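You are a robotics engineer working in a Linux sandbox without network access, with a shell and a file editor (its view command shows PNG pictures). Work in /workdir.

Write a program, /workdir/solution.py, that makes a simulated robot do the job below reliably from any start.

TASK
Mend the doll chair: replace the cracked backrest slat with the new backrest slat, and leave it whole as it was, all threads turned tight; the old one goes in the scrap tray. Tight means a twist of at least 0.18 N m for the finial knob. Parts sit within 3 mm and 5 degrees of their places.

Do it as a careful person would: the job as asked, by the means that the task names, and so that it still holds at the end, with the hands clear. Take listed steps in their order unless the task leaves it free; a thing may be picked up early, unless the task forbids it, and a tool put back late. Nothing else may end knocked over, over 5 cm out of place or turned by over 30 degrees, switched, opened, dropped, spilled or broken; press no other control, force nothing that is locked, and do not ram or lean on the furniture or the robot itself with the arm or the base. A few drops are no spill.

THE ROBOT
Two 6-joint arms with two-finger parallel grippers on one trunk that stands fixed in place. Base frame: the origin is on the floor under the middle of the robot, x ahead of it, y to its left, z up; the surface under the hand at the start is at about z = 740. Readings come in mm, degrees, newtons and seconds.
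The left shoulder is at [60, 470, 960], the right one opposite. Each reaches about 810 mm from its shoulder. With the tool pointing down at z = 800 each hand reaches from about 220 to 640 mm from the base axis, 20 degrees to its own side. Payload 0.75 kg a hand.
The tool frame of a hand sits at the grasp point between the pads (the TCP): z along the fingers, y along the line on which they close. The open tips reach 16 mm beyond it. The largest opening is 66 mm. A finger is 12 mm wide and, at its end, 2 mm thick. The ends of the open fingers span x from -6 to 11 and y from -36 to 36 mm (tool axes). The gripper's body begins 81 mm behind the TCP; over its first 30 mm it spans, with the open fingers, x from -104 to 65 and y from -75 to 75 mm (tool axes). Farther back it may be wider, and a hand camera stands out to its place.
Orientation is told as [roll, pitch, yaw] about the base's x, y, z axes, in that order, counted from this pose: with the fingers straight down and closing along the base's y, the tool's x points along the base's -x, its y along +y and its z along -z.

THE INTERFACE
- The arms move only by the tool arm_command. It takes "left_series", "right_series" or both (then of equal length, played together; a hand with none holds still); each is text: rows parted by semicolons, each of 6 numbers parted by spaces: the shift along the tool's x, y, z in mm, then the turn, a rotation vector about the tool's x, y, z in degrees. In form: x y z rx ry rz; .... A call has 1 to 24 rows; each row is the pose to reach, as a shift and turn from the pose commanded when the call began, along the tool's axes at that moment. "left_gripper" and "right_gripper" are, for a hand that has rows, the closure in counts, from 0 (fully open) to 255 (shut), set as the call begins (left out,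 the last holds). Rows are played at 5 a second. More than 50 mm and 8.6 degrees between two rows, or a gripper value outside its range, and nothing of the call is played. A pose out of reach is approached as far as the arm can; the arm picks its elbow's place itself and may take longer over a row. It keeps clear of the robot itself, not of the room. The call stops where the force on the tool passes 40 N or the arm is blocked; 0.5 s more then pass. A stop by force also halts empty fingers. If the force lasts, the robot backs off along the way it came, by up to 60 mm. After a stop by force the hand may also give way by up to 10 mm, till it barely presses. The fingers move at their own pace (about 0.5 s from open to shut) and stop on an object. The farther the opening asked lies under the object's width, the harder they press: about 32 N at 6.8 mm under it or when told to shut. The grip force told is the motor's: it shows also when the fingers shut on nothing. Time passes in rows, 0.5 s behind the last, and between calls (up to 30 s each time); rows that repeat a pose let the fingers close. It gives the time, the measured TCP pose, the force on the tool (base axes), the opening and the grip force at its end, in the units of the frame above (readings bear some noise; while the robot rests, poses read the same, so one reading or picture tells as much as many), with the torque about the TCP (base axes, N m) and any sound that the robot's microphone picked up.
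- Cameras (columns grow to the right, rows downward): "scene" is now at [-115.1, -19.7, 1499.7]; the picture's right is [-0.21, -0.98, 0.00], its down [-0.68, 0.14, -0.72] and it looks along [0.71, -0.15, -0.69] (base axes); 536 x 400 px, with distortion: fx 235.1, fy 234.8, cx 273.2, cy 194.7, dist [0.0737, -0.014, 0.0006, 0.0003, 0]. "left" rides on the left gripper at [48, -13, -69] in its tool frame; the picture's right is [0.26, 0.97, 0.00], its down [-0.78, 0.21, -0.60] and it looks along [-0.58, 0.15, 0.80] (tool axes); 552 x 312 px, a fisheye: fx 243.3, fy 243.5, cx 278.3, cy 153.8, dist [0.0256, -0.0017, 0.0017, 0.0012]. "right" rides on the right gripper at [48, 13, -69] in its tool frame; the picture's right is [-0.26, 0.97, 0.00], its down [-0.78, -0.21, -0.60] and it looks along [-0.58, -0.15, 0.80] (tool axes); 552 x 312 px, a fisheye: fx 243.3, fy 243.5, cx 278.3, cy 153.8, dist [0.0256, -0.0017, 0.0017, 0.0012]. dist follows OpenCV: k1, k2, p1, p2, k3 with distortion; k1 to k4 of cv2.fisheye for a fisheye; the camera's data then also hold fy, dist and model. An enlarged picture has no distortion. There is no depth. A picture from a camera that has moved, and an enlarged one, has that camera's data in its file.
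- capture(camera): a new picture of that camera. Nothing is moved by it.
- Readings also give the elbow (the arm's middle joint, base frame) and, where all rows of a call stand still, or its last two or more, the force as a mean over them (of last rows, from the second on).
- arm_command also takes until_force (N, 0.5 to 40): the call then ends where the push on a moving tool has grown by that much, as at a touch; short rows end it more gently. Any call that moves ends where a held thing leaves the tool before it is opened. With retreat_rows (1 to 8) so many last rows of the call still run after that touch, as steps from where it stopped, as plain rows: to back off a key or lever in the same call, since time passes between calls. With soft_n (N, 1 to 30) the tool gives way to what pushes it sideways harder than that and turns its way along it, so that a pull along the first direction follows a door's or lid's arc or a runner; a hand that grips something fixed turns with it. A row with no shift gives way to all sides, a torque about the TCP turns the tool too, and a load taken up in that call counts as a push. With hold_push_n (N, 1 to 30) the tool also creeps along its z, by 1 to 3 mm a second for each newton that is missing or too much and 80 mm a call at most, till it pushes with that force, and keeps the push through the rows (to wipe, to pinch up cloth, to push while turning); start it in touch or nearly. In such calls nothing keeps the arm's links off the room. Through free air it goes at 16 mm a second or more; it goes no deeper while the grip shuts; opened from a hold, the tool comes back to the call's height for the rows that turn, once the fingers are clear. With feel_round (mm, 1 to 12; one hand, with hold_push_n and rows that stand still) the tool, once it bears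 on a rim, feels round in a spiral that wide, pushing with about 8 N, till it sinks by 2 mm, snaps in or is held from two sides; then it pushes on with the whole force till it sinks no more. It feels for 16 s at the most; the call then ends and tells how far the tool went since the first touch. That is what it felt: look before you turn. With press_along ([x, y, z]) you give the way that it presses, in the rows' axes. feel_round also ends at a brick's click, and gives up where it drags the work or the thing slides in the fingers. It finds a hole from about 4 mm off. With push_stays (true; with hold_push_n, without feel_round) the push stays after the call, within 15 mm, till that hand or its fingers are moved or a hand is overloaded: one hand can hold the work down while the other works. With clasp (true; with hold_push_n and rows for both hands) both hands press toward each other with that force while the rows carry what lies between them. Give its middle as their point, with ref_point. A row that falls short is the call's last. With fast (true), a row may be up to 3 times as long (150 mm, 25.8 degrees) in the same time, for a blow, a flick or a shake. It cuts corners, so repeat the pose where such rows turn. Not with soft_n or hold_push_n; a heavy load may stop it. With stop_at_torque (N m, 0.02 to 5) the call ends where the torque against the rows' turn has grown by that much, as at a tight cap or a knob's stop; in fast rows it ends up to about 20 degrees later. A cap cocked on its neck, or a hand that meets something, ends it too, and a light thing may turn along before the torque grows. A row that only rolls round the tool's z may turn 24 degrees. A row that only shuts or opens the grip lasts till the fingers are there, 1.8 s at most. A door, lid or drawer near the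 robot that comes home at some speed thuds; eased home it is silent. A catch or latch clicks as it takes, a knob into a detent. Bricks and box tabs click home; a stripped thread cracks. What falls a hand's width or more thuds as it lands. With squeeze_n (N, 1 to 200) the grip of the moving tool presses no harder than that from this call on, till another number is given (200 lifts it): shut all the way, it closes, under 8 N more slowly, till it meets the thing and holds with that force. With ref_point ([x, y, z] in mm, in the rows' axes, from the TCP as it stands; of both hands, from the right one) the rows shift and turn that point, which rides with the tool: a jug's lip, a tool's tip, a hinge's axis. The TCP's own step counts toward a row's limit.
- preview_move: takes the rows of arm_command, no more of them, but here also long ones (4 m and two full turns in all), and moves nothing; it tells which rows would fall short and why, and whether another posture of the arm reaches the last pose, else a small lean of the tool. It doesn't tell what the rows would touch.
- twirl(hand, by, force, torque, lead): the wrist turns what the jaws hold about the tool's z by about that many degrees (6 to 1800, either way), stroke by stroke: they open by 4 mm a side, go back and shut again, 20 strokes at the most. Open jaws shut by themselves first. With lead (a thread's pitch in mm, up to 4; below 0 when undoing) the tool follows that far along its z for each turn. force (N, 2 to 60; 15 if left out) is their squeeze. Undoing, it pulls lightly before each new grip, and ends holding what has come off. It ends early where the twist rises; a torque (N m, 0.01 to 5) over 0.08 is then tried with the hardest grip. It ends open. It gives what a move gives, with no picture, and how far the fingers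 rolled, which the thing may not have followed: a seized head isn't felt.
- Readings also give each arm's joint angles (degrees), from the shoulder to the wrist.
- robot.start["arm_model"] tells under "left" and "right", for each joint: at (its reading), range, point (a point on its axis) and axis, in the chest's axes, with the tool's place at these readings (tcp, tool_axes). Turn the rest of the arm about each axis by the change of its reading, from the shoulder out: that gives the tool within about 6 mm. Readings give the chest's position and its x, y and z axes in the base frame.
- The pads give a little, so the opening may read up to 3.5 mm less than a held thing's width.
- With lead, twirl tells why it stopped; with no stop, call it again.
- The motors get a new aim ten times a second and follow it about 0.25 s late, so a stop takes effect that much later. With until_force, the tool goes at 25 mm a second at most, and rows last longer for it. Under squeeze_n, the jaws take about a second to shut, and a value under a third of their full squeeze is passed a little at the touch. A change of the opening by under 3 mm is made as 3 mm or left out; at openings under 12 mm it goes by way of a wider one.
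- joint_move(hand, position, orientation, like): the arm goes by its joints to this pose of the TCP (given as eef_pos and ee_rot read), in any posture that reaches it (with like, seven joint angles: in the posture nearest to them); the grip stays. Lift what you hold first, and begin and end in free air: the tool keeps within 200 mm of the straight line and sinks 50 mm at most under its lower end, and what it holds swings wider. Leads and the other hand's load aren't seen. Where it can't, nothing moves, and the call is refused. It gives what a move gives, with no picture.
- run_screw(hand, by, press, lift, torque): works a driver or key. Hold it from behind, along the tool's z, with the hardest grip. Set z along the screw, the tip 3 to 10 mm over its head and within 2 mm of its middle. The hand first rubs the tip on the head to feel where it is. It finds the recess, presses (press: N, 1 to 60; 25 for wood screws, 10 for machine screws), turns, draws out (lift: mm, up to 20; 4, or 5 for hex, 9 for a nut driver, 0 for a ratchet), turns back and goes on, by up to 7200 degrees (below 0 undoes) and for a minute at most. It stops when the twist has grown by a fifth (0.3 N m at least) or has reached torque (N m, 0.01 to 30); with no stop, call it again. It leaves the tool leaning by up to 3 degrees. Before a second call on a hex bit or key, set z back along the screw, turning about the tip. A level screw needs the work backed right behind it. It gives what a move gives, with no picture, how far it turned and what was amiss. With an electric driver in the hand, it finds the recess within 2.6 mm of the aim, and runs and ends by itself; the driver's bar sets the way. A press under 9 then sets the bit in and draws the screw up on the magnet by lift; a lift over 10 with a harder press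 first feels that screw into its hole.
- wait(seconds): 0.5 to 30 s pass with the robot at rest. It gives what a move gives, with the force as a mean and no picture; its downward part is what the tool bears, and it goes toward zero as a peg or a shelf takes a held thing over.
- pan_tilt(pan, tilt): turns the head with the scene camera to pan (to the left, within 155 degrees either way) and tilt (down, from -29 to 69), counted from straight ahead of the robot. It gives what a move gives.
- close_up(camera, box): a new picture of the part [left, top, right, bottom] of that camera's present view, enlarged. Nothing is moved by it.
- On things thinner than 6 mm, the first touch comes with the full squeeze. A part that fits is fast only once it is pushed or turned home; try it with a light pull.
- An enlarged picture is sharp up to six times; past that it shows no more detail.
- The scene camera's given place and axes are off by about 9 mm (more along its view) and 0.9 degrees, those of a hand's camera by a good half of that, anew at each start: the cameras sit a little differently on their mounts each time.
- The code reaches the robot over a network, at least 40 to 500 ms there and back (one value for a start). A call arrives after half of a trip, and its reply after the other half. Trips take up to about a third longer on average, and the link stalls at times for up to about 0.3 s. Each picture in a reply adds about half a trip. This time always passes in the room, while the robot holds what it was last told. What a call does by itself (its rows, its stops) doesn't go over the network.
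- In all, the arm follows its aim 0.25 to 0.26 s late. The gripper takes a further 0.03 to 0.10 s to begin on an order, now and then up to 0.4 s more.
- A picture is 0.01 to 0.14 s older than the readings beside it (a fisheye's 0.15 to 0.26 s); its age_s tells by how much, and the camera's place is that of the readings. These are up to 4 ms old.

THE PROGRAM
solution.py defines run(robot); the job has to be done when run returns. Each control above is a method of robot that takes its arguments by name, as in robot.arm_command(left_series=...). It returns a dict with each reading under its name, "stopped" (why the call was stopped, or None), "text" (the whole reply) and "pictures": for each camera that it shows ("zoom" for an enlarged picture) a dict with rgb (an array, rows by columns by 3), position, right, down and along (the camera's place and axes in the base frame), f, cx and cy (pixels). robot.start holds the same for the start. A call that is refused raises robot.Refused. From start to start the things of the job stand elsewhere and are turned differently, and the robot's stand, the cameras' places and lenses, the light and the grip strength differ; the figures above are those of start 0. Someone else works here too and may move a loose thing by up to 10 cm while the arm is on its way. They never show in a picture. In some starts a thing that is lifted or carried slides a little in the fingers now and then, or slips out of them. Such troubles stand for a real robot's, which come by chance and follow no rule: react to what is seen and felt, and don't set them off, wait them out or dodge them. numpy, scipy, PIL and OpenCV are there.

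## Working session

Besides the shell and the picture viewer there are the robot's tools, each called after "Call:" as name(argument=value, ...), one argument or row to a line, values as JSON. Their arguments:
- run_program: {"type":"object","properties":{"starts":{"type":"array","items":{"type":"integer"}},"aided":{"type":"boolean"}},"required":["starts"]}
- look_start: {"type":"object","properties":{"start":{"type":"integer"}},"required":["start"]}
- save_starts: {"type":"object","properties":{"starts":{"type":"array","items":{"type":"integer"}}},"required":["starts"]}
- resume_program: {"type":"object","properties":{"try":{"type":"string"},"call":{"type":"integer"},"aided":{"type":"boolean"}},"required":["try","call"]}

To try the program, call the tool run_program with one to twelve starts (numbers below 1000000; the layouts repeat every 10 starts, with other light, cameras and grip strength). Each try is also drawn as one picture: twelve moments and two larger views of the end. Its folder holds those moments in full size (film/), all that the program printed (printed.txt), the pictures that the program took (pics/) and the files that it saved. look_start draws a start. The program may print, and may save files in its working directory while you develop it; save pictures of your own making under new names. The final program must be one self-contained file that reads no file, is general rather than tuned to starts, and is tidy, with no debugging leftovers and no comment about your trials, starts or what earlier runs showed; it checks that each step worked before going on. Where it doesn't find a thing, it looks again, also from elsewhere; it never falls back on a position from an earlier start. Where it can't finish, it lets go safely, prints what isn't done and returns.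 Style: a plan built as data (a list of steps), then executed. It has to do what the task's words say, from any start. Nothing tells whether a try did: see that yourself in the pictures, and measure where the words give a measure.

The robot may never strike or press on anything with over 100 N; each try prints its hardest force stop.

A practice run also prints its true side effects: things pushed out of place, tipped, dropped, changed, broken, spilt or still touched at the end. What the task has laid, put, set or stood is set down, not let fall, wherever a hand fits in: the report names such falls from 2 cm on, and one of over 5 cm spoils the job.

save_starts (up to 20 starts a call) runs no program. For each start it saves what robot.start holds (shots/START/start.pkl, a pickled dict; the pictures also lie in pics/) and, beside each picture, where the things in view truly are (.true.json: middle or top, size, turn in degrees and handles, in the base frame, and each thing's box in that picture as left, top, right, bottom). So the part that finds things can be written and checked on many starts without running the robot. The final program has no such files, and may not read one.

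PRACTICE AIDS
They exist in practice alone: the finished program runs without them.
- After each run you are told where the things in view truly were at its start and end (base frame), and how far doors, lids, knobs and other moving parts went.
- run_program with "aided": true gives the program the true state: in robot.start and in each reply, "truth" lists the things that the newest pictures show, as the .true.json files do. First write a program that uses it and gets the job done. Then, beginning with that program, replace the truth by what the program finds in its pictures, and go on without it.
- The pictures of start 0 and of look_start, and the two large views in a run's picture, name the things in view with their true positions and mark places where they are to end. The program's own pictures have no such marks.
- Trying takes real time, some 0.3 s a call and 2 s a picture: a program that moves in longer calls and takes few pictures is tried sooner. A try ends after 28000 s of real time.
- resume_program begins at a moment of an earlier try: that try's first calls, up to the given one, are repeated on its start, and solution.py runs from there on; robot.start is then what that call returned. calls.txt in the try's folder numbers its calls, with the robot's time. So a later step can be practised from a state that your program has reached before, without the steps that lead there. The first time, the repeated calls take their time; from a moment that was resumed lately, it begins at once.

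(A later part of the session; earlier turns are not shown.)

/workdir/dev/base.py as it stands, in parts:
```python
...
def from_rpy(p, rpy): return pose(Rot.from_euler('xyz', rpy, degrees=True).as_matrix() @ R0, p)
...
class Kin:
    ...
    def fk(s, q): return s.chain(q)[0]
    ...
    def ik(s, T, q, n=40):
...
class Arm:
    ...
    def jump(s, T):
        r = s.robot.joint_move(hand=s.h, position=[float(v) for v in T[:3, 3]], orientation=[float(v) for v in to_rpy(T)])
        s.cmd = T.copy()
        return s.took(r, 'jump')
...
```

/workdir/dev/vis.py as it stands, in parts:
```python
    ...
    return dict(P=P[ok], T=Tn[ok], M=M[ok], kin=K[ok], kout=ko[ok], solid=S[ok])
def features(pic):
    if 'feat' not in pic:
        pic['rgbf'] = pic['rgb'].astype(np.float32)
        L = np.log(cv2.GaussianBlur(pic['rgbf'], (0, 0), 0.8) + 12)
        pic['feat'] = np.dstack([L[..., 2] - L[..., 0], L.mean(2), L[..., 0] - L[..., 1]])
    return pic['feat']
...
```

```bash
mkdir -p /workdir/src && cd /workdir && cat > src/10_geom.py <<'EOF'
import cv2
import numpy as np
from scipy.optimize import least_squares
from scipy.spatial import ConvexHull
from scipy.spatial.transform import Rotation

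TABLE = 740.0
DOWN = np.diag([-1.0, 1.0, -1.0])  # tool axes with the fingers straight down, at yaw 0
EYE = np.eye(4)


# ---------------------------------------------------------------- poses (mm, degrees)

def pose(R=None, p=(0, 0, 0)):
    T = np.eye(4)
    if R is not None:
        T[:3, :3] = R
    T[:3, 3] = p
    return T


def rot(v):
    return cv2.Rodrigues(np.radians(np.asarray(v, float)))[0]


def rotvec(R):
    return Rotation.from_matrix(R).as_rotvec(degrees=True)


def rz(angle):
    return rot((0, 0, angle))


def shift(x=0.0, y=0.0, z=0.0):
    return pose(p=(x, y, z))


def se3(v):
    return pose(rot(v[3:6]), v[:3])


def six(T):
    return np.r_[T[:3, 3], rotvec(T[:3, :3])]


def inv(T):
    return pose(T[:3, :3].T, -T[:3, :3].T @ T[:3, 3])


def xf(T, points):
    return np.asarray(points, float) @ T[:3, :3].T + T[:3, 3]


def unit(v):
    return v / (np.linalg.norm(v, axis=-1, keepdims=True) + 1e-12)


def wrap(angle):
    return (angle + 180.0) % 360.0 - 180.0


def yaw_of(T):
    return float(np.degrees(np.arctan2(T[1, 0], T[0, 0])))


def tilt_of(T):
    return float(np.degrees(np.arccos(np.clip(T[2, 2], -1, 1))))


def flat(x, y, yaw, z=TABLE):
    return pose(rz(yaw), (x, y, z))


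def between(A, B, u):
    turn = rotvec(B[:3, :3] @ A[:3, :3].T)
    return pose(rot(turn * u) @ A[:3, :3], A[:3, 3] + u * (B[:3, 3] - A[:3, 3]))


def gap(A, B):
    """Distance and angle between two poses."""
    d = six(inv(A) @ B)
    return np.linalg.norm(d[:3]), np.linalg.norm(d[3:])


EOF
cat > src/20_models.py <<'EOF'
# ---------------------------------------------------------------- shapes of the things

BACKGROUND, BLUE, OAK, PALE, DARK, RED, STEEL = range(7)


class Solid:
    """A convex piece: its face planes, and its edges with the normals of the faces that meet there."""

    def __init__(self, points, kind, bevel=0.0, track=True):
        self.points = np.asarray(points, float)
        self.kind, self.bevel, self.track = kind, bevel, track
        hull = ConvexHull(self.points)
        eq = hull.equations
        self.planes = eq[np.unique(np.round(eq, 4) + 0.0, axis=0, return_index=True)[1]]
        edges = []
        for i, triangle in enumerate(hull.simplices):
            for k, j in enumerate(hull.neighbors[i]):
                if j > i and eq[i, :3] @ eq[j, :3] < 0.9999:
                    a, b = np.delete(triangle, k)
                    edges.append([self.points[a], self.points[b], eq[i, :3], eq[j, :3]])
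        self.edges = np.array(edges)


def box(xs, ys, zs, kind, bevel=0.0, track=True):
    return Solid([(x, y, z) for x in xs for y in ys for z in zs], kind, bevel, track)


def prism(xz, ys, kind, bevel=0.0, track=True):
    return Solid([(x, y, z) for x, z in xz for y in ys], kind, bevel, track)


def lathe(profile, sides, kind, x=0.0, track=True):
    angles = (np.arange(sides) + 0.5) * 2 * np.pi / sides
    return Solid([(x + r * np.cos(a), r * np.sin(a), z) for r, z in profile for a in angles], kind, 0.0, track)


# Chair frame: on the table under the middle of the backrest, x along it, the seat toward -y.
CHAIR = [box((-92, 92), (-142, -14.5), (92, 106), OAK, 2.7),
         box((-61, 61), (-14.5, 14), (92, 106), OAK, track=False),
         box((-64, 64), (-129, -119), (38, 52), BLUE, track=False),
         box((-61, 61), (-5, 5), (38, 52), BLUE, track=False)]
for side in (-1, 1):
    CHAIR += [box((side * 61, side * 89), (-14, 14), (0, 221), BLUE, 0.3),
              box((side * 64, side * 86), (-135, -113), (0, 92), BLUE, 0.3),
              box((side * 70, side * 80), (-113, -14), (38, 52), BLUE, track=False)]
RAIL = [box((-94, 94), (-14, 14), (0, 20), BLUE, 0.3),
        prism([(-50, 20), (-50, 24), (-25, 30), (0, 31.5), (25, 30), (50, 24), (50, 20)], (-7, 7), BLUE, track=False)]
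KNOB = [lathe([(11, 0), (11, 8), (9, 10)], 16, OAK),
        lathe([(10, 10), (14, 15), (14, 26), (10, 32), (4, 34)], 8, OAK)]
SLAT = [box((-68, 68), (-6, 6), (-17, 17), PALE)]
for side in (-1, 1):
    SLAT += [prism([(side * x, s * z) for x, z in ((30, 17), (52, 23), (68, 23)) for s in (-1, 1)], (-6, 6), PALE)]

# Tool frame: the parts of a hand that hide things.
HAND = [box((-28, 28), (-76, 76), (-113, -80), DARK, track=False),
        box((-106, -25), (-26, 26), (-145, -80), DARK, track=False),
        box((-28, 28), (-32, 32), (-235, -110), DARK, track=False),
        box((25, 68), (-28, 28), (-95, -71), DARK, track=False)]


def finger(side, opening, length, track):
    """The end of a finger, back to `length` mm from its tip."""
    u = length / 20.0
    sections = [((-0.93, 9.1), (-0.09, 1.49), 16.93),
                ((-0.93 - 7.42 * u, 9.1 + 3.32 * u), (-0.09 + 2.0 * u, 1.49 + 10.27 * u), 16.93 - length)]
    return Solid([(x, side * (opening / 2 + y), z) for xs, ys, z in sections for x in xs for y in ys], DARK, 0.0, track)


def fingers(opening):
    """Both fingers, as things that hide others."""
    parts = [finger(side, opening, 60.0, False) for side in (-1, 1)]
    return parts + [box((-20, 24), (side * opening / 2, side * (opening / 2 + 34)), (-80, -30), DARK, track=False)
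                    for side in (-1, 1)]


EOF
cat > src/30_vision.py <<'EOF'
# ---------------------------------------------------------------- cameras

def given_pose(pic):
    axes = np.array([pic["right"], pic["down"], pic["along"]]).T
    return pose(Rotation.from_matrix(axes).as_matrix(), pic["position"])


def project(pic, X):
    """Pixels of points given in the camera's frame."""
    X = np.asarray(X, float).reshape(-1, 3)
    x, y = (X[:, :2] / np.maximum(X[:, 2:], 1e-3)).T
    k = pic.get("dist")
    if pic.get("model") == "fisheye":
        r = np.hypot(X[:, 0], X[:, 1]) + 1e-9
        t = np.arctan2(r, X[:, 2])
        bent = t * np.polyval([k[3], k[2], k[1], k[0], 1], t * t)
        x, y = X[:, 0] * bent / r, X[:, 1] * bent / r
    elif pic.get("model") == "radial":
        r2 = np.minimum(x * x + y * y, 3.0)
        g = np.polyval([k[4], k[1], k[0], 1], r2)
        x, y = (x * g + 2 * k[2] * x * y + k[3] * (r2 + 2 * x * x),
                y * g + 2 * k[3] * x * y + k[2] * (r2 + 2 * y * y))
    return np.c_[pic["f"] * x + pic["cx"], pic.get("fy", pic["f"]) * y + pic["cy"]]


def rays(pic, uv):
    """Directions, in the camera's frame, of pixels of a picture without fisheye."""
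    uv = np.asarray(uv, float).reshape(-1, 2)
    d = np.c_[(uv - [pic["cx"], pic["cy"]]) / pic["f"], np.ones(len(uv))]
    for _ in range(12):
        d[:, :2] += 0.8 * (uv - project(pic, d)) / pic["f"]
    return unit(d)


def features(pic):
    """Blueness, brightness and redness of each pixel, as logarithms, so that steps do not depend on the light."""
    if "features" not in pic:
        pic["colour"] = pic["rgb"].astype(np.float32)
        log = np.log(cv2.GaussianBlur(pic["colour"], (0, 0), 0.8) + 12)
        pic["features"] = np.dstack([log[..., 2] - log[..., 0], log.mean(2), log[..., 0] - log[..., 1]])
    return pic["features"]


def sample(image, uv):
    uv = uv.astype(np.float32)
    return cv2.remap(image, uv[..., 0], uv[..., 1], cv2.INTER_LINEAR, borderMode=cv2.BORDER_REPLICATE)


# ---------------------------------------------------------------- fitting shapes to pictures
# A scene is a dict: name -> (solids, pose). A view is (picture, camera pose, scene, names to follow).

def cast(scene, origin, dirs):
    """Distance to, kind of and name of the first thing that each ray meets."""
    best = np.full(len(dirs), np.inf)
    kind = np.full(len(dirs), BACKGROUND)
    who = np.full(len(dirs), "", object)
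    for name, (solids, T) in scene.items():
        o, d = xf(inv(T), origin), dirs @ T[:3, :3]
        for solid in solids:
            slope = d @ solid.planes[:, :3].T
            slope[slope == 0] = 1e-12
            t = -(solid.planes[:, :3] @ o + solid.planes[:, 3]) / slope
            near = np.where(slope < 0, t, -np.inf).max(1)
            far = np.where(slope > 0, t, np.inf).min(1)
            hit = (near < far) & (near > 0) & (near < best)
            best[hit], kind[hit], who[hit] = near[hit], solid.kind, name
    return best, kind, who


def contrast(inside, outside):
    """Weights on the features whose sum rises from the outside of an edge to its inside."""
    w = np.zeros((len(inside), 3))
    wood = (inside == OAK) | (inside == PALE)
    w[inside == BLUE] = (1.0, 0.0, -0.5)
    w[wood] = (-0.3, 0.7, 0.0)
    w[wood & (outside == BLUE)] = (-1.0, 0.3, 0.0)
    w[(inside == PALE) & (outside == OAK)] = (1.0, 0.3, -1.0)
    w[(inside == OAK) & (outside == PALE)] = (-1.0, -0.3, 1.0)
    w[inside == RED] = (0.0, 0.0, 1.0)
    w[inside == DARK] = (0.0, -0.7, 0.0)
    return w


class Outline:
    """The points of a thing's outline that a camera should see, and the edges found for them."""

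    def __init__(self, pic, C, scene, name, spacing=5.0):
        solids, T = scene[name]
        self.pic, self.name = pic, name
        eye = xf(inv(T), C[:3, 3])
        rows = [self.along(solid, eye, spacing / pic["f"]) for solid in solids if solid.track]
        rows = np.vstack(rows)
        P, along, out, kind = rows[:, :3], rows[:, 3:6], rows[:, 6:9], rows[:, 9].astype(int)
        reach = np.linalg.norm(P - eye, axis=1)
        pixel = reach[:, None] / pic["f"]
        _, inside, who = cast(scene, C[:3, 3], unit(xf(T, P - (0.3 + pixel) * out) - C[:3, 3]))
        depth, outside, _ = cast(scene, C[:3, 3], unit(xf(T, P + (1.2 + pixel) * out) - C[:3, 3]))
        seen = inv(C) @ T
        uv = project(pic, xf(seen, P))
        ok = (who == name) & (inside == kind) & (outside != kind) & (depth > reach - 4)
        ok &= (xf(seen, P)[:, 2] > 20) & (uv > 4).all(1) & (uv < np.array(pic["rgb"].shape[1::-1]) - 5).all(1)
        self.P, self.uv, self.weights = P[ok], uv[ok], contrast(kind[ok], outside[ok])
        self.t = unit(project(pic, xf(seen, self.P + 0.5 * along[ok])) - self.uv)
        self.n = self.t[:, ::-1] * [1, -1]
        self.n *= np.sign(((project(pic, xf(seen, self.P + 0.5 * out[ok])) - self.uv) * self.n).sum(1))[:, None]

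    @staticmethod
    def along(solid, eye, spacing):
        """Rows of point, direction, outward normal and kind along the silhouette of one solid."""
        a, b, n1, n2 = solid.edges.transpose(1, 0, 2)
        sil = (((eye - a) * n1).sum(1) > 0) != (((eye - a) * n2).sum(1) > 0)
        a, b, n1, n2 = a[sil], b[sil], n1[sil], n2[sil]
        length, t, view = np.linalg.norm(b - a, axis=1), unit(b - a), (a + b) / 2 - eye
        across = np.cross(t, view)
        out = unit(across) * np.sign((across * (n1 + n2)).sum(1))[:, None]
        trim = np.minimum(1.5 * solid.bevel, 0.25 * length)
        span = length - 2 * trim
        count = (span * np.linalg.norm(across, axis=1) / (view * view).sum(1) / spacing + 0.5).astype(int)
        e = np.repeat(np.arange(len(a)), count)
        u = (np.arange(len(e)) - np.repeat(np.cumsum(count) - count, count) + 0.5) / count[e]
        first = a + solid.bevel * (out - (n1 + n2) / (1 + (n1 * n2).sum(1))[:, None])
        return np.c_[first[e] + (trim[e] + u * span[e])[:, None] * t[e], t[e], out[e], np.full(len(e), solid.kind)]

    def seek(self, reach):
        """Finds each point's edge within `reach` pixels along its normal, to a fraction of a pixel."""
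        R = int(np.ceil(reach))
        s = np.arange(-R - 5, R + 5.1)
        grid = self.uv[:, None] + s[None, :, None] * self.n[:, None]
        feat = sum(sample(features(self.pic), grid + k * self.t[:, None]) for k in (-1.5, 0, 1.5)) / 3
        colour = sum(sample(self.pic["colour"], grid + k * self.t[:, None]) for k in (-1.5, -0.5, 0.5, 1.5)) / 4
        level = (feat * self.weights[:, None]).sum(2)
        step = level[:, 4:-6] - level[:, 6:-4]
        wide = np.pad(step, ((0, 0), (1, 1)), constant_values=np.inf)
        step = step * ((step >= wide[:, :-2]) & (step >= wide[:, 2:]))
        k = np.argmax(np.minimum(step, 0.3) * (1 - 0.6 * np.abs(s[5:-5]) / R), 1)
        i = np.arange(len(k))
        window = colour[i[:, None], k[:, None] + np.arange(1, 10)]
        change = window[:, 1:3].mean(1) - window[:, 6:8].mean(1)
        slope = np.maximum(((window[:, :-1] - window[:, 1:]) * change[:, None]).sum(2), 0) + 1e-6
        x, at = np.arange(8) - 3.5, np.zeros(len(k))
        for _ in range(3):
            mass = slope ** 2 * np.exp(-0.5 * ((x - at[:, None]) / 1.5) ** 2)
            at = (mass * x).sum(1) / mass.sum(1)
        self.found = self.uv + (s[k + 5] + at)[:, None] * self.n
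        self.trust = np.clip((step[i, k] - 0.03) / 0.12, 0, 1) * (np.abs(at) < 2.5)

    def miss(self, C, scene):
        seen = project(self.pic, xf(inv(C) @ scene[self.name][1], self.P))
        return ((seen - self.found) * self.n).sum(1)


class Fit:
    """Finds the parameters x, about 0 within sigma, for which views(x) agree with the pictures' edges."""

    def __init__(self, views, sigma, reaches=(8, 5, 3, 3), x=None, spacing=5.0):
        sigma = np.asarray(sigma, float)
        self.x = np.zeros(len(sigma)) if x is None else np.array(x, float)
        self.information = np.diag(sigma ** -2)
        self.tally = {}
        for reach in reaches:
            lines = [(i, Outline(pic, C, scene, name, spacing))
                     for i, (pic, C, scene, names) in enumerate(views(self.x)) for name in names]
            lines = [(i, line) for i, line in lines if len(line.P)]
            if not lines:
                return
            for _, line in lines:
                line.seek(reach)

            def misses(x):
                now = views(x)
                return np.concatenate([line.miss(*now[i][1:3]) for i, line in lines])

            trust = np.concatenate([line.trust for _, line in lines])
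            r = misses(self.x)
            J = np.array([(misses(self.x + d) - r) / 0.01 for d in 0.01 * np.eye(len(sigma))]).T
            step = np.zeros(len(sigma))
            for scale in np.maximum(reach / np.array([1.5, 2, 3, 4, 5]), 0.6):
                w = trust / (1 + ((r + J @ step) / scale) ** 2) ** 2 / scale ** 2
                self.information = J.T @ (w[:, None] * J) + np.diag(sigma ** -2)
                step = -np.linalg.solve(self.information, J.T @ (w * r) + self.x / sigma ** 2)
            self.x = self.x + step
        now = views(self.x)
        for i, line in lines:
            good = (np.abs(line.miss(*now[i][1:3])) < 1.2) & (line.trust > 0.2)
            self.tally[i, line.name] = np.array([good.sum(), len(good)])

    def agreement(self, name=None):
        """The share of outline points that lie on an edge; 0 where too few of them are in view."""
        good, total = sum((t for (_, n), t in self.tally.items() if name in (None, n)), np.zeros(2))
        return good / total if total >= 12 else 0.0


def slide(pic, C, scene, names, span, rolls=(0,), cells=12):
    """Slides and rolls an outline over the picture, up to span pixels. Returns score, points before and after."""
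    lines = [Outline(pic, C, scene, name, 7.0) for name in names]
    uv, n, weights = (np.vstack([getattr(line, a) for line in lines]) for a in ("uv", "n", "weights"))
    if len(uv) < 8:
        return -1.0, uv, uv
    cell = span / cells
    feat = cv2.GaussianBlur(features(pic), (0, 0), cell * 0.5)
    steps = np.arange(-cells, cells + 1) * cell
    shifts = np.array([(a, b) for a in steps for b in steps])[:, None]
    best = (-1.0, uv, uv)
    for roll in rolls:
        R = rz(roll)[:2, :2]
        u, m = (uv - uv.mean(0)) @ R.T + uv.mean(0), n @ R.T * max(1.5, cell)
        rise = sample(feat, u - m + shifts) - sample(feat, u + m + shifts)
        score = np.clip((rise * weights).sum(2), -0.1, 0.3).mean(1)
        if score.max() > best[0]:
            best = (score.max(), uv, u + shifts[np.argmax(score)])
    return best


def orbit(C, v, about):
    """The camera at C, shifted by v[:3] and turned by v[3:6] about a point."""
    return shift(*about) @ se3(v) @ shift(*-np.asarray(about)) @ C


def place_camera(pic, C, scene, names, about, doubt):
    """The camera pose at which the named things look as they do; C may be off by `doubt` degrees."""
    starts = [C]
    if doubt > 1:
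        _, before, after = slide(pic, C, scene, names, np.radians(doubt) * pic["f"], np.linspace(-0.7, 0.7, 5) * doubt)
        if len(before) >= 8:
            starts = [C @ pose(Rotation.align_vectors(rays(pic, before), rays(pic, after))[0].as_matrix())]
    best = None
    for reaches in ((12, 8, 5, 3, 3), (22, 16, 12, 8, 5, 3, 3), (6, 5, 4, 3, 3)):
        fit = Fit(lambda x: [(pic, orbit(starts[0], x, about), scene, names)], [25] * 3 + [6] * 3, reaches)
        if best is None or fit.agreement() > best.agreement():
            best = fit
        if best.agreement() > 0.8:
            break
    return orbit(starts[0], best.x, about), best


EOF
cat > dev/dbg.py <<'EOF'
import pickle
from PIL import Image
np.set_printoptions(precision=2, suppress=True, linewidth=160)
def draw(pic, C, scene, names, k=1):
    im = cv2.resize(pic['rgb'], None, fx=k, fy=k, interpolation=cv2.INTER_CUBIC) if k != 1 else pic['rgb'].copy()
    im = np.ascontiguousarray(im)
    for n in names:
        sc = dict(scene)
        if not any(s.track for s in scene[n][0]): sc[n] = ([Solid(s.points, s.kind) for s in scene[n][0]], scene[n][1])
        for u in Outline(pic, C, sc, n, 4.0 / k).uv:
            u = np.round((u + 0.5) * k - 0.5).astype(int); im[u[1], u[0]] = (0, 255, 0)
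    return im
def truth(r, name):
    t = r['truth']; t = t['things'] if isinstance(t, dict) else t
    return [x for x in t if x['name'] == name]
def slim(p): return {k: v for k, v in p.items() if k not in ('features', 'colour')}
EOF
cat > dev/load.py <<'EOF'
import glob
for f in sorted(glob.glob('/workdir/src/*.py'))+['/workdir/dev/dbg.py']: exec(compile(open(f).read(),f,'exec'))
EOF
cat > dev/a9.py <<'EOF'
exec(open('dev/load.py').read())
import time
cal=pickle.load(open('dev/cal.pkl','rb'))
def whole(W): return dict(chair=(CHAIR,W),rail=(RAIL,W@shift(z=221)),k0=(KNOB,W@shift(75,0,241)),k1=(KNOB,W@shift(-75,0,241)),up=(SLAT,W@shift(z=197)),low=(SLAT,W@shift(z=151)))
F=fingers(66)
for st in (0,3,5):
    d=pickle.load(open('runs/006_start%d/shots.pkl'%st,'rb')); g=[]; t=time.time()
    for s in d['shots']:
        p=s['zoom']; C0=given_pose(p); sc=whole(d['C'])
        C,fit=place_camera(p,C0,sc,['chair','rail'],xf(d['C'],[0,-40,150]),7)
        sc['fingers']=(F,C@inv(cal[st]))
        C,fit=place_camera(p,C,sc,['chair','rail'],xf(d['C'],[0,-40,150]),0)
        g.append(fit.agreement())
    print(st,np.array(g),(time.time()-t)/26)
p=pickle.load(open('shots/0/start.pkl','rb'))['pictures']['right']
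import json
p2=json.load(open('runs/003_start0/pics/007_right.json')); p2['rgb']=np.array(Image.open('runs/003_start0/pics/007_right.png').convert('RGB'))
Image.fromarray(np.hstack([draw(p,cal[0],dict(f=(fingers(66),EYE)),['f']),draw(p2,cal[0],dict(f=(fingers(0),EYE)),['f'])])).save('pics/a.png')
EOF
python3 dev/a9.py
```

```text
0 [0.94 0.93 0.94 0.92 0.95 0.89 0.85 0.98 0.97 0.98 0.9  0.9  0.98 0.99 0.96 0.96 0.94 0.98 0.94 0.95 0.96 0.96 0.96 0.93 0.97 0.95] 0.214279633301955
3 [0.97 0.88 0.97 0.9  0.89 0.85 0.89 0.99 0.88 0.81 0.86 0.97 0.97 0.98 0.94 0.94 0.97 0.97 0.98 0.94 0.98 0.97 0.98 0.95 0.78 0.88] 0.22441502717825082
5 [0.97 0.93 0.98 0.94 0.86 0.9  0.97 0.98 0.88 0.92 0.91 0.9  0.96 0.97 0.89 0.95 0.86 0.98 0.99 0.98 0.95 0.93 0.98 0.9  0.88 0.96] 0.22634455790886512
```

View /workdir/pics/a.png

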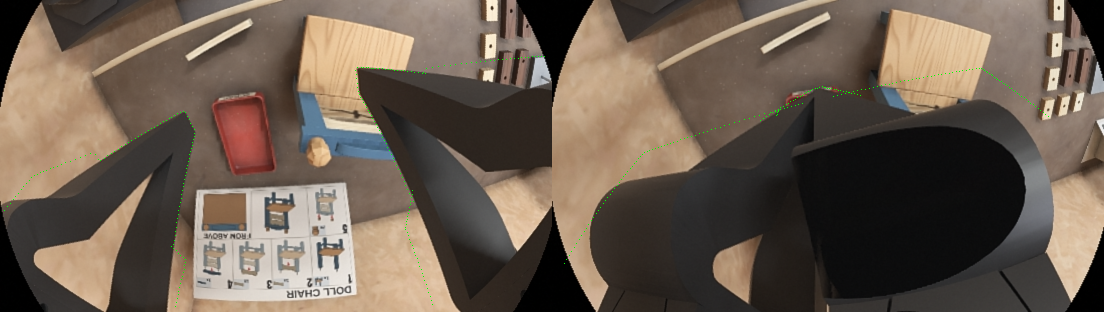

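```bash
cd /workdir; sed -i 's/box((-20, 24), (side \* opening/box((-20, 20), (side * opening/' src/20_models.py; cat > dev/e4.py <<'EOF'
def run(robot):
    a=Arm(robot,'right'); rng=np.random.default_rng(0); out=[]
    T=from_rpy([370,-200,1070],[0,0,0])
    a.line(T,hold=10)
    def qm(): return a.kin.ik(a.T,a.q)[0]
    qt=a.kin.ik(T,a.q)[0]
    for i in range(90):
        q0=qm(); kick=np.radians(rng.uniform(0,1,6)*np.array([.7,.9,.9,.7,.45,.7]))*np.where(rng.uniform(size=6)<.25,rng.choice([-1,1],6),np.sign(qt-q0))
        if i%10==9: kick*=0
        n=3 if i<60 else 8
        a.rows([a.kin.fk(q0+kick)]*n+[a.kin.fk(q0)])
        out.append(np.degrees(np.r_[kick,qm()-q0]))
    pickle.dump(np.array(out),open('kick.pkl','wb'))
EOF
cat dev/base.py dev/e4.py > solution.py
```

```text
(no output)
```

Call:
run_program(
  starts=[0,3,5],
  aided=true,
)

```text
start 0: the program ran to its end; ended at 188 s after 91 calls; force stops 0; side effects: none; picture: runs/007_start0/film.png
truly, at the start (base frame, mm): doll chair middle [397.0, -81.0, 864.0], turned -111.0 degrees; backrest slat middle [297.0, -301.0, 763.0], turned -79.0 degrees; backrest slat middle [457.0, -104.0, 937.0], turned -111.0 degrees; crest rail middle [457.0, -104.0, 977.0], turned -111.0 degrees; finial knob middle [483.0, -33.0, 998.0], turned -111.0 degrees; finial knob middle [430.0, -174.0, 998.0], turned -111.0 degrees; cracked backrest slat middle [457.0, -104.0, 891.0], turned -111.0 degrees; doll scrap top [522.0, -321.0, 744.0], turned -97.0 degrees
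truly, at the end (base frame, mm): doll chair middle [397.0, -81.0, 864.0], turned -111.0 degrees; backrest slat middle [297.0, -301.0, 763.0], turned -79.0 degrees; backrest slat middle [457.0, -104.0, 937.0], turned -111.0 degrees; crest rail middle [457.0, -104.0, 977.0], turned -111.0 degrees; finial knob middle [483.0, -33.0, 998.0], turned -111.0 degrees; finial knob middle [430.0, -174.0, 998.0], turned -111.0 degrees; cracked backrest slat middle [457.0, -104.0, 891.0], turned -111.0 degrees; doll scrap top [522.0, -321.0, 744.0], turned -97.0 degrees; scrap tray middle [522.0, -321.0, 755.0], turned -97.0 degrees

start 3: the program ran to its end; ended at 158 s after 91 calls; force stops 0; side effects: none; picture: runs/007_start3/film.png
truly, at the start (base frame, mm): doll chair middle [361.0, -61.0, 864.0], turned -87.0 degrees; backrest slat middle [361.0, -267.0, 763.0], turned -56.0 degrees; backrest slat middle [425.0, -58.0, 937.0], turned -87.0 degrees; crest rail middle [425.0, -58.0, 977.0], turned -87.0 degrees; finial knob middle [421.0, 16.0, 998.0], turned -87.0 degrees; finial knob middle [428.0, -133.0, 998.0], turned -87.0 degrees; cracked backrest slat middle [425.0, -58.0, 891.0], turned -87.0 degrees; doll scrap top [537.0, -359.0, 744.0], turned -124.0 degrees; long spacer middle [346.0, 444.0, 750.0], turned 1.0 degrees; long spacer middle [348.0, 373.0, 750.0], turned -180.0 degrees; short spacer middle [322.0, 302.0, 750.0], turned 0.0 degrees; long spacer middle [482.0, 443.0, 750.0], turned 179.0 degrees
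truly, at the end (base frame, mm): doll chair middle [361.0, -61.0, 864.0], turned -87.0 degrees; backrest slat middle [361.0, -267.0, 763.0], turned -56.0 degrees; backrest slat middle [425.0, -58.0, 937.0], turned -87.0 degrees; crest rail middle [425.0, -58.0, 977.0], turned -87.0 degrees; finial knob middle [421.0, 16.0, 998.0], turned -87.0 degrees; finial knob middle [428.0, -133.0, 998.0], turned -87.0 degrees; cracked backrest slat middle [425.0, -58.0, 891.0], turned -87.0 degrees; doll scrap top [537.0, -359.0, 744.0], turned -124.0 degrees; scrap tray middle [537.0, -359.0, 755.0], turned -124.0 degrees; long spacer middle [346.0, 444.0, 750.0], turned 1.0 degrees; long spacer middle [348.0, 373.0, 750.0], turned -180.0 degrees; short spacer middle [322.0, 302.0, 750.0], turned 0.0 degrees; long spacer middle [482.0, 443.0, 750.0], turned 179.0 degrees

start 5: the program ran to its end; ended at 166 s after 91 calls; force stops 0; side effects: none; picture: runs/007_start5/film.png
truly, at the start (base frame, mm): doll chair middle [420.0, -95.0, 864.0], turned -89.0 degrees; backrest slat middle [308.0, -325.0, 763.0], turned -85.0 degrees; backrest slat middle [484.0, -94.0, 937.0], turned -89.0 degrees; crest rail middle [484.0, -94.0, 977.0], turned -89.0 degrees; finial knob middle [482.0, -19.0, 998.0], turned -89.0 degrees; finial knob middle [485.0, -169.0, 998.0], turned -89.0 degrees; cracked backrest slat middle [484.0, -94.0, 891.0], turned -89.0 degrees; doll scrap top [530.0, -344.0, 744.0], turned -107.0 degrees; scrap tray middle [530.0, -344.0, 755.0], turned -107.0 degrees
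truly, at the end (base frame, mm): doll chair middle [420.0, -95.0, 864.0], turned -89.0 degrees; backrest slat middle [308.0, -325.0, 763.0], turned -85.0 degrees; backrest slat middle [484.0, -94.0, 937.0], turned -89.0 degrees; crest rail middle [484.0, -94.0, 977.0], turned -89.0 degrees; finial knob middle [482.0, -19.0, 998.0], turned -89.0 degrees; finial knob middle [485.0, -169.0, 998.0], turned -89.0 degrees; cracked backrest slat middle [484.0, -94.0, 891.0], turned -89.0 degrees; doll scrap top [530.0, -344.0, 744.0], turned -107.0 degrees; scrap tray middle [530.0, -344.0, 755.0], turned -107.0 degrees
```

```bash
cd /workdir; cat > dev/a10.py <<'EOF'
import pickle,numpy as np,cv2
from PIL import Image
im=np.full((640,990,3),255,np.uint8)
for j in range(6):
    ox,oy=165+330*(j%3),160+320*(j//3)
    for g in np.arange(-1,1.01,.2):
        c=(0,0,0) if abs(g)<.01 else (225,225,225)
        cv2.line(im,(int(ox+g*155),oy-155),(int(ox+g*155),oy+155),c); cv2.line(im,(ox-155,int(oy-g*155)),(ox+155,int(oy-g*155)),c)
    for st,c in zip((0,3,5),((255,0,0),(0,160,0),(0,0,255))):
        A=pickle.load(open('runs/007_start%d/kick.pkl'%st,'rb'))
        for i,r in enumerate(A): cv2.circle(im,(int(ox+r[j]*155),int(oy-r[6+j]*155)),2 if i<60 else 4,c,-1 if i<60 else 1)
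Image.fromarray(im).save('pics/a.png')
EOF
python3 dev/a10.py
```

```text
(no output)
```

View /workdir/pics/a.png

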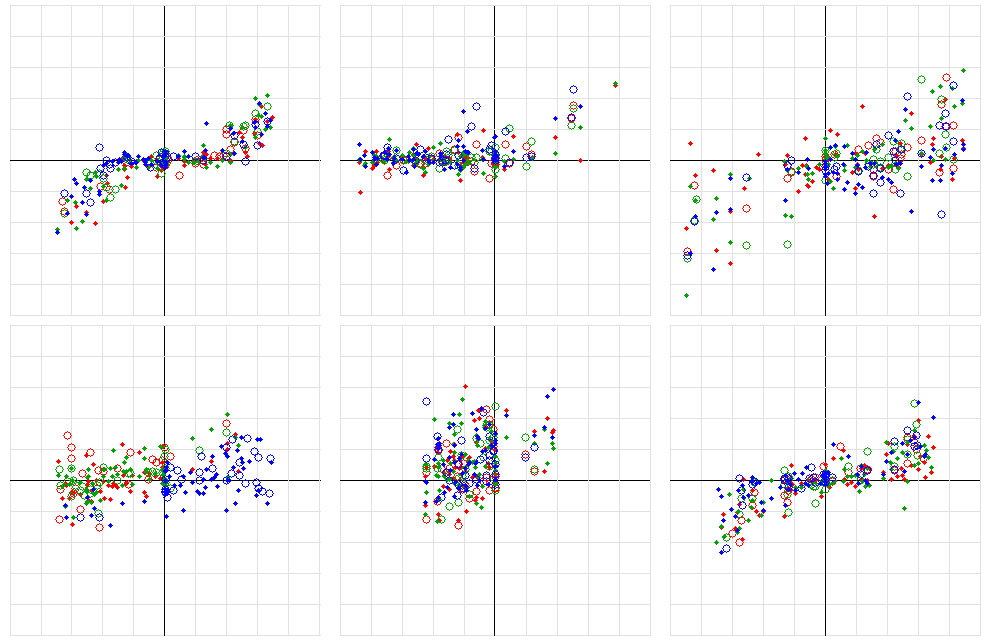

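```bash
cd /workdir; cat > src/40_arm.py <<'EOF'
# ---------------------------------------------------------------- the arms

JOINTS = [0, 1, 3, 4, 5, 6]  # the readings' third joint does not move
STICK = np.array([0.30, 0.50, 0.42, 0.33, 0.15, 0.30])  # how far a command must lead a joint to move it
SAG = np.array([0.0, -0.25, -0.05, 0.0, -0.1, 0.0])  # first guess of the lead that holds a joint still


class Trouble(Exception):
    """A step did not work."""


class Arm:
    """One arm. Poses given to it and told by it are true ones: readings corrected by `offsets`."""

    def __init__(self, robot, hand):
        self.robot, self.hand, self.reply = robot, hand, robot.start
        model, chest = robot.start["arm_model"][hand], np.array(robot.start["chest position"])
        self.zero, self.limits = np.array(model["at"])[JOINTS], np.array(model["range"])[JOINTS]
        self.points, self.axes = np.array(model["point"])[JOINTS] + chest, unit(np.array(model["axis"])[JOINTS])
        self.tool = pose(Rotation.from_matrix(np.array(model["tool_axes"]).T).as_matrix(), model["tcp"] + chest)
        self.offsets, self.sag = np.zeros(6), SAG.copy()
        self.take(robot.start)
        self.commanded = self.read
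        self.lens = robot.start["pictures"][hand]
        self.mount = self.given_mount = inv(self.read) @ given_pose(self.lens)
        self.goal = self.pose

    def chain(self, q):
        """Tool pose, joint axes and points on them at the joint angles q."""
        T, axes, points = EYE, [], []
        for axis, point, angle in zip(self.axes, self.points, q - self.zero):
            axes.append(T[:3, :3] @ axis)
            points.append(xf(T, point))
            R = rot(axis * angle)
            T = T @ pose(R, point - R @ point)
        return T @ self.tool, np.array(axes), np.array(points)

    def solve(self, T, q):
        """Joint angles near q for the tool pose T, and how far they miss it."""
        for _ in range(40):
            F, axes, points = self.chain(q)
            miss = np.r_[T[:3, 3] - F[:3, 3], 3.5 * rotvec(T[:3, :3] @ F[:3, :3].T)]
            if np.abs(miss).max() < 1e-3:
                break
            J = np.vstack([np.radians(np.cross(axes, F[:3, 3] - points)).T, 3.5 * axes.T])
            step = np.linalg.solve(J.T @ J + 1e-3 * np.eye(6), J.T @ miss)
            q = q + step * min(1.0, 20 / np.abs(step).max())
        return q, np.abs(miss).max()

    def angles(self, T, near=None):
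        """Joint readings at which the tool is truly at T; None where it is out of reach."""
        q, miss = self.solve(T, (self.q if near is None else near) + self.offsets)
        q = q - self.offsets
        inside = (q > self.limits[:, 0] + 2).all() and (q < self.limits[:, 1] - 2).all() and q[2] > 14
        return q if miss < 0.1 and inside else None

    def take(self, reply):
        self.reply = reply
        R = Rotation.from_euler("xyz", self.reading("ee_rot"), degrees=True).as_matrix() @ DOWN
        self.read = pose(R, self.reading("eef_pos"))
        self.q = self.solve(self.read, np.array(self.reading("joint angles"))[JOINTS])[0]
        return reply

    def reading(self, name):
        return self.reply[f"{self.hand}_{name}"]

    @property
    def pose(self):
        return self.chain(self.q + self.offsets)[0]

    def play(self, joint_rows, opening=None, **options):
        """Commands a series of joint readings."""
        for first in range(0, len(joint_rows), 24):
            poses = [self.chain(q)[0] for q in joint_rows[first:first + 24]]
            rows = [" ".join(f"{v:.3f}" for v in six(inv(self.commanded) @ T)) for T in poses]
            options[f"{self.hand}_series"] = "; ".join(rows)
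            if opening is not None:
                options[f"{self.hand}_gripper"] = int(round(255 * (1 - np.clip(opening, 0, 66) / 66)))
            self.take(self.robot.arm_command(**options))
            self.commanded = poses[-1]
            if self.reply["stopped"]:
                self.resync()
                raise Trouble(f"the {self.hand} arm was stopped: {self.reply['stopped']}")

    def resync(self):
        """Makes the commanded pose known again after a call that chose its own."""
        position, orientation = self.reading("eef_pos"), self.reading("ee_rot")
        self.commanded = self.read
        self.take(self.robot.joint_move(hand=self.hand, position=position, orientation=orientation))
        self.goal = self.pose

    def path(self, poses, step, turn):
        """Joint readings along straight lines from the present goal through the poses."""
        A, rows = self.goal, [self.angles(self.goal)]
        rows[0] = self.q if rows[0] is None else rows[0]
        for B in poses:
            far, angle = gap(A, B)
            count = max(1, int(np.ceil(max(far / step, angle / turn))))
            for k in range(1, count + 1):
                rows.append(self.angles(between(A, B, k / count), rows[-1]))
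                if rows[-1] is None:
                    raise Trouble(f"the {self.hand} arm does not reach {np.round(B[:3, 3])}")
            A = B
        return np.array(rows)

    def move(self, *poses, step=30.0, turn=6.0, rest=2, **options):
        """Moves in straight lines, leading each joint by its friction."""
        q = self.path(poses, step, turn)
        rows = q[1:] + self.sag + STICK * np.clip(np.diff(q, axis=0) / 0.05, -1, 1)
        self.goal = poses[-1]
        self.play(list(rows) + [rows[-1]] * min(rest, 1) + [q[-1] + self.sag] * max(rest - 1, 0), **options)

    def settle(self, T=None, within=0.35, tries=10):
        """Brings the tool to rest at T, by short pushes on the joints that lag."""
        self.goal = self.goal if T is None else T
        target = self.path([self.goal], 30, 6)[-1]
        for _ in range(tries):
            far, angle = gap(self.pose, self.goal)
            twist = abs(six(inv(self.pose) @ self.goal)[5])
            self.trace.append(round(float(far), 2))
            if far < within and angle < 2 * within and twist < within:
                break
            wanted = target - self.q
            wanted[3:5] *= np.abs(wanted[3:5]) > 0.25
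            F, axes, points = self.chain(self.q + self.offsets)
            J = np.radians(np.cross(axes, F[:3, 3] - points)).T
            wanted[:3] = np.linalg.solve(J[:, :3], self.goal[:3, 3] - F[:3, 3] - J[:, 3:] @ wanted[3:])
            spin = rotvec(self.goal[:3, :3] @ F[:3, :3].T) - wanted[:5] @ axes[:5]
            wanted[5] = spin @ axes[5]
            aim = self.q + wanted
            self.play([aim + self.sag + STICK * np.clip(wanted / 0.06, -1, 1)] * 3 + [aim + self.sag])
            self.sag = np.clip(self.sag + 0.6 * np.clip(aim - self.q, -0.3, 0.3), SAG - 0.8, SAG + 0.8)
        return gap(self.pose, self.goal)[0]


EOF
cat > build.sh <<'EOF'
#!/bin/bash
# build.sh [extra files] : concatenates the sources into solution.py
cd /workdir; cat src/*.py "$@" > solution.py
EOF
chmod +x build.sh
cat > dev/e5.py <<'EOF'
def run(robot):
    a=Arm(robot,'right'); a.trace=[]
    def tool(x,y,z,yaw): return pose(rz(yaw)@DOWN,(x,y,z))
    for P in [(400,-230,1040,0),(400,-230,1020,0),(402,-230,1020,0),(402,-232,1019,1),(300,-230,1030,60),(300,-230,1010,60),(350,-330,900,0),(350,-330,880,0),(450,-400,850,-60),(450,-400,830,-60)]:
        a.move(tool(*P)); a.trace=[]
        a.settle(within=.3)
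        e=six(inv(a.goal)@a.pose); p=a.pose
        a.take(robot.wait(seconds=3))
        print(a.trace,e[3:],'drift',a.pose[:3,3]-p[:3,3],'sag',a.sag)
EOF
./build.sh dev/dbg.py dev/e5.py
```

```text
(no output)
```

Call:
run_program(
  starts=[0,5],
  aided=true,
)

```text
start 0: the program ran to its end; ended at 216 s after 111 calls; force stops 0; side effects: none; picture: runs/008_start0/film.png
truly, at the start (base frame, mm): doll chair middle [397.0, -81.0, 864.0], turned -111.0 degrees; backrest slat middle [297.0, -301.0, 763.0], turned -79.0 degrees; backrest slat middle [457.0, -104.0, 937.0], turned -111.0 degrees; crest rail middle [457.0, -104.0, 977.0], turned -111.0 degrees; finial knob middle [483.0, -33.0, 998.0], turned -111.0 degrees; finial knob middle [430.0, -174.0, 998.0], turned -111.0 degrees; cracked backrest slat middle [457.0, -104.0, 891.0], turned -111.0 degrees; doll scrap top [522.0, -321.0, 744.0], turned -97.0 degrees
truly, at the end (base frame, mm): doll chair middle [397.0, -81.0, 864.0], turned -111.0 degrees; backrest slat middle [297.0, -301.0, 763.0], turned -79.0 degrees; backrest slat middle [457.0, -104.0, 937.0], turned -111.0 degrees; crest rail middle [457.0, -104.0, 977.0], turned -111.0 degrees; finial knob middle [483.0, -33.0, 998.0], turned -111.0 degrees; finial knob middle [430.0, -174.0, 998.0], turned -111.0 degrees; cracked backrest slat middle [457.0, -104.0, 891.0], turned -111.0 degrees; doll scrap top [522.0, -321.0, 744.0], turned -97.0 degrees; scrap tray middle [522.0, -321.0, 755.0], turned -97.0 degrees; leaflet middle [793.0, -336.0, 873.0], turned -101.0 degrees
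[1.11, 0.93, 1.3, 0.99, 0.75, 1.03, 1.58, 2.22, 0.6, 1.16] [ 0.1  0.5 -0.1] drift [0.1 0.2 0.7] sag [ 0.09 -0.36 -0.02 -0.3  -0.12  0.03]
[1.97, 1.02, 0.76, 2.22, 1.85, 1.69, 0.22] [ 0.  -0.1  0.1] drift [-0.1 -0.3  0.2] sag [ 0.03 -0.22 -0.14 -0.27 -0.08  0.1 ]
[1.11, 1.17, 1.2, 0.68, 0.73, 0.94, 0.71, 1.05, 1.24, 1.17] [ 0.   0.2 -0.1] drift [-0.  -0.   0.3] sag [ 0.12 -0.37  0.11 -0.38 -0.26  0.07]
[1.15, 1.71, 1.23, 0.41, 1.53, 1.5, 1.01, 0.71, 0.88, 1.3] [0.  0.2 0. ] drift [0.2 0.3 0.8] sag [ 0.15 -0.23 -0.15 -0.35 -0.23  0.15]
[0.92, 1.36, 2.1, 0.6, 1.21, 0.1] [ 0.1 -0.   0. ] drift [ 0.  -0.1  0.1] sag [ 0.07 -0.09 -0.22 -0.04  0.    0.04]
[1.16, 1.51, 1.17, 1.03, 0.85, 1.64, 1.5, 1.41, 0.73, 1.53] [-0.2 -0.1 -0.3] drift [0.1 0.1 0.1] sag [ 0.08 -0.08 -0.12 -0.06  0.01  0.23]
[1.86, 1.21, 1.58, 2.14, 0.85, 0.37, 0.74, 0.78, 0.3, 0.67] [0.2 0.  0.1] drift [-0.2  0.1  0.1] sag [ 0.06 -0.11 -0.06 -0.45 -0.11  0.18]
[1.32, 0.58, 0.64, 1.05, 2.81, 3.06, 1.22, 0.51, 0.62, 0.99] [-0.1  0.  -0.1] drift [-0.1 -0.1  0.2] sag [ 0.06 -0.1  -0.25 -0.52  0.31  0.43]
[1.63, 1.01, 0.88, 0.66, 0.44, 1.22, 1.49, 1.36, 1.32, 0.67] [-0.   0.2  0.2] drift [ 0.2 -0.   0.1] sag [-0.03 -0.35 -0.11 -0.79 -0.2   0.36]
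[1.91, 1.58, 1.4, 2.27, 2.16, 2.09, 0.46, 0.87, 2.35, 2.11] [ 0.1 -0.1  0.1] drift [0.5 0.2 0.2] sag [-0.01 -0.23 -0.   -0.7  -0.14  0.48]

start 5: the program ran to its end; ended at 189 s after 111 calls; force stops 0; side effects: none; picture: runs/008_start5/film.png
truly, at the start (base frame, mm): doll chair middle [420.0, -95.0, 864.0], turned -89.0 degrees; backrest slat middle [308.0, -325.0, 763.0], turned -85.0 degrees; backrest slat middle [484.0, -94.0, 937.0], turned -89.0 degrees; crest rail middle [484.0, -94.0, 977.0], turned -89.0 degrees; finial knob middle [482.0, -19.0, 998.0], turned -89.0 degrees; finial knob middle [485.0, -169.0, 998.0], turned -89.0 degrees; cracked backrest slat middle [484.0, -94.0, 891.0], turned -89.0 degrees; doll scrap top [530.0, -344.0, 744.0], turned -107.0 degrees; scrap tray middle [530.0, -344.0, 755.0], turned -107.0 degrees
truly, at the end (base frame, mm): doll chair middle [420.0, -95.0, 864.0], turned -89.0 degrees; backrest slat middle [308.0, -325.0, 763.0], turned -85.0 degrees; backrest slat middle [484.0, -94.0, 937.0], turned -89.0 degrees; crest rail middle [484.0, -94.0, 977.0], turned -89.0 degrees; finial knob middle [482.0, -19.0, 998.0], turned -89.0 degrees; finial knob middle [485.0, -169.0, 998.0], turned -89.0 degrees; cracked backrest slat middle [484.0, -94.0, 891.0], turned -89.0 degrees; doll scrap top [530.0, -344.0, 744.0], turned -107.0 degrees; scrap tray middle [530.0, -344.0, 755.0], turned -107.0 degrees; leaflet middle [821.0, -287.0, 873.0], turned -89.0 degrees
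[1.14, 1.19, 0.71, 1.67, 0.7, 1.49, 0.67, 0.67, 0.57, 0.5] [ 0.  -0.3  0. ] drift [-0.2 -0.  -0. ] sag [ 0.18 -0.57  0.21  0.02 -0.06  0.24]
[0.83, 1.21, 1.64, 1.55, 1.34, 1.02, 1.27, 0.58, 0.94, 0.81] [-0.1 -0.3 -0. ] drift [-0.1 -0.1  0. ] sag [-0.03 -0.41  0.12 -0.03 -0.12  0.15]
[1.79, 1.22, 0.79, 1.23, 2.12, 1.6, 1.31, 0.54, 0.42, 1.9] [ 0.2  0.2 -0. ] drift [0.  0.1 0.5] sag [ 0.09 -0.62  0.05 -0.03 -0.09  0.16]
[1.17, 1.78, 1.9, 1.1, 0.46, 0.5, 0.88, 1.02, 0.41, 1.06] [-0.2 -0.1 -0.1] drift [-0.1 -0.1 -0.1] sag [ 0.12 -0.27  0.08 -0.1  -0.14  0.12]
[1.03, 0.33, 0.35, 0.44, 0.25] [0.2 0.  0.1] drift [-0.2 -0.1  0.1] sag [ 0.17 -0.25  0.1   0.01 -0.14  0.11]
[1.32, 1.17, 0.47, 0.54, 0.81, 2.17, 1.01, 0.82, 0.73, 1.36] [ 0.1  0.1 -0. ] drift [0.1 0.  0.2] sag [-0.02 -0.07 -0.07  0.25 -0.09 -0.06]
[2.34, 1.69, 1.22, 1.47, 1.01, 1.78, 0.46, 0.22] [-0.1 -0.1 -0. ] drift [ 0.  -0.  -0.1] sag [ 0.02 -0.01 -0.15 -0.21  0.    0.1 ]
[2.05, 0.78, 0.57, 0.62, 1.25, 1.27, 0.37, 0.66, 0.41, 0.33] [ 0.1  0.1 -0. ] drift [ 0.1 -0.   0.1] sag [-0.05 -0.08 -0.07 -0.17 -0.03 -0.05]
[2.0, 0.51, 0.64, 1.9, 2.65, 1.03, 0.77, 0.84, 0.75, 1.11] [-0.1  0.2  0. ] drift [ 0.1 -0.1  0.2] sag [-0.04 -0.3   0.06 -0.72 -0.21  0.4 ]
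[0.99, 1.06, 0.81, 0.36, 0.81, 1.46, 1.34, 2.16, 1.68, 0.41] [-0.2 -0.2 -0. ] drift [-0.   0.2 -0.1] sag [ 0.23 -0.26  0.02 -0.67 -0.08  0.56]
```

```bash
cd /workdir; cat > dev/e6.py <<'EOF'
def run(robot):
    a=Arm(robot,'right'); out=[]
    def tool(x,y,z,yaw): return pose(rz(yaw)@DOWN,(x,y,z))
    a.move(tool(400,-230,1040,0))
    q0=a.angles(a.goal); u=0
    seq=[0]*8+[.05]*20+[0]*8+[-.05]*36+[0]*8+[.8]+[0]*10+[.2]+[0]*10+[-.4]+[0]*10
    for d in seq:
        u+=d
        a.play([q0+u*np.array([1,1,-1,1,1,1])]*2)
        out.append(np.r_[u*np.array([1,1,-1,1,1,1]),a.q-q0,np.array(a.reading('joint angles'))[JOINTS]-q0,a.reply['time']])
    pickle.dump(np.array(out),open('ramp.pkl','wb'))
EOF
./build.sh dev/dbg.py dev/e6.py; cat > dev/a11.py <<'EOF'
import pickle,numpy as np,cv2,glob
from PIL import Image
A=pickle.load(open(sorted(glob.glob('runs/*/ramp.pkl'))[-1],'rb'))
im=np.full((700,1380,3),255,np.uint8)
for j in range(6):
    ox,oy=5+460*(j%3),175+350*(j//3)
    for g in np.arange(-1,1.01,.2): cv2.line(im,(ox,int(oy-g*165)),(ox+450,int(oy-g*165)),(0,0,0) if abs(g)<.01 else (225,225,225))
    for col,c in((j,(255,0,0)),(6+j,(0,0,255))):
        cv2.polylines(im,[np.c_[ox+np.arange(len(A))*4,oy-A[:,col]*165].astype(np.int32)],False,c)
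Image.fromarray(im).save('pics/a.png'); print(np.diff(A[:,-1]).mean())
EOF
```

```text
(no output)
```

Call:
run_program(
  starts=[0],
)

```text
start 0: the program ran to its end; ended at 149 s after 114 calls; force stops 0; side effects: none; picture: runs/009_start0/film.png
truly, at the start (base frame, mm): doll chair middle [397.0, -81.0, 864.0], turned -111.0 degrees; backrest slat middle [297.0, -301.0, 763.0], turned -79.0 degrees; backrest slat middle [457.0, -104.0, 937.0], turned -111.0 degrees; crest rail middle [457.0, -104.0, 977.0], turned -111.0 degrees; finial knob middle [483.0, -33.0, 998.0], turned -111.0 degrees; finial knob middle [430.0, -174.0, 998.0], turned -111.0 degrees; cracked backrest slat middle [457.0, -104.0, 891.0], turned -111.0 degrees; doll scrap top [522.0, -321.0, 744.0], turned -97.0 degrees
truly, at the end (base frame, mm): doll chair middle [397.0, -81.0, 864.0], turned -111.0 degrees; backrest slat middle [297.0, -301.0, 763.0], turned -79.0 degrees; backrest slat middle [457.0, -104.0, 937.0], turned -111.0 degrees; crest rail middle [457.0, -104.0, 977.0], turned -111.0 degrees; finial knob middle [483.0, -33.0, 998.0], turned -111.0 degrees; finial knob middle [430.0, -174.0, 998.0], turned -111.0 degrees; cracked backrest slat middle [457.0, -104.0, 891.0], turned -111.0 degrees; doll scrap top [522.0, -321.0, 744.0], turned -97.0 degrees; scrap tray middle [522.0, -321.0, 755.0], turned -97.0 degrees
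```

```bash
cd /workdir; python3 dev/a11.py
```

```text
1.3
```

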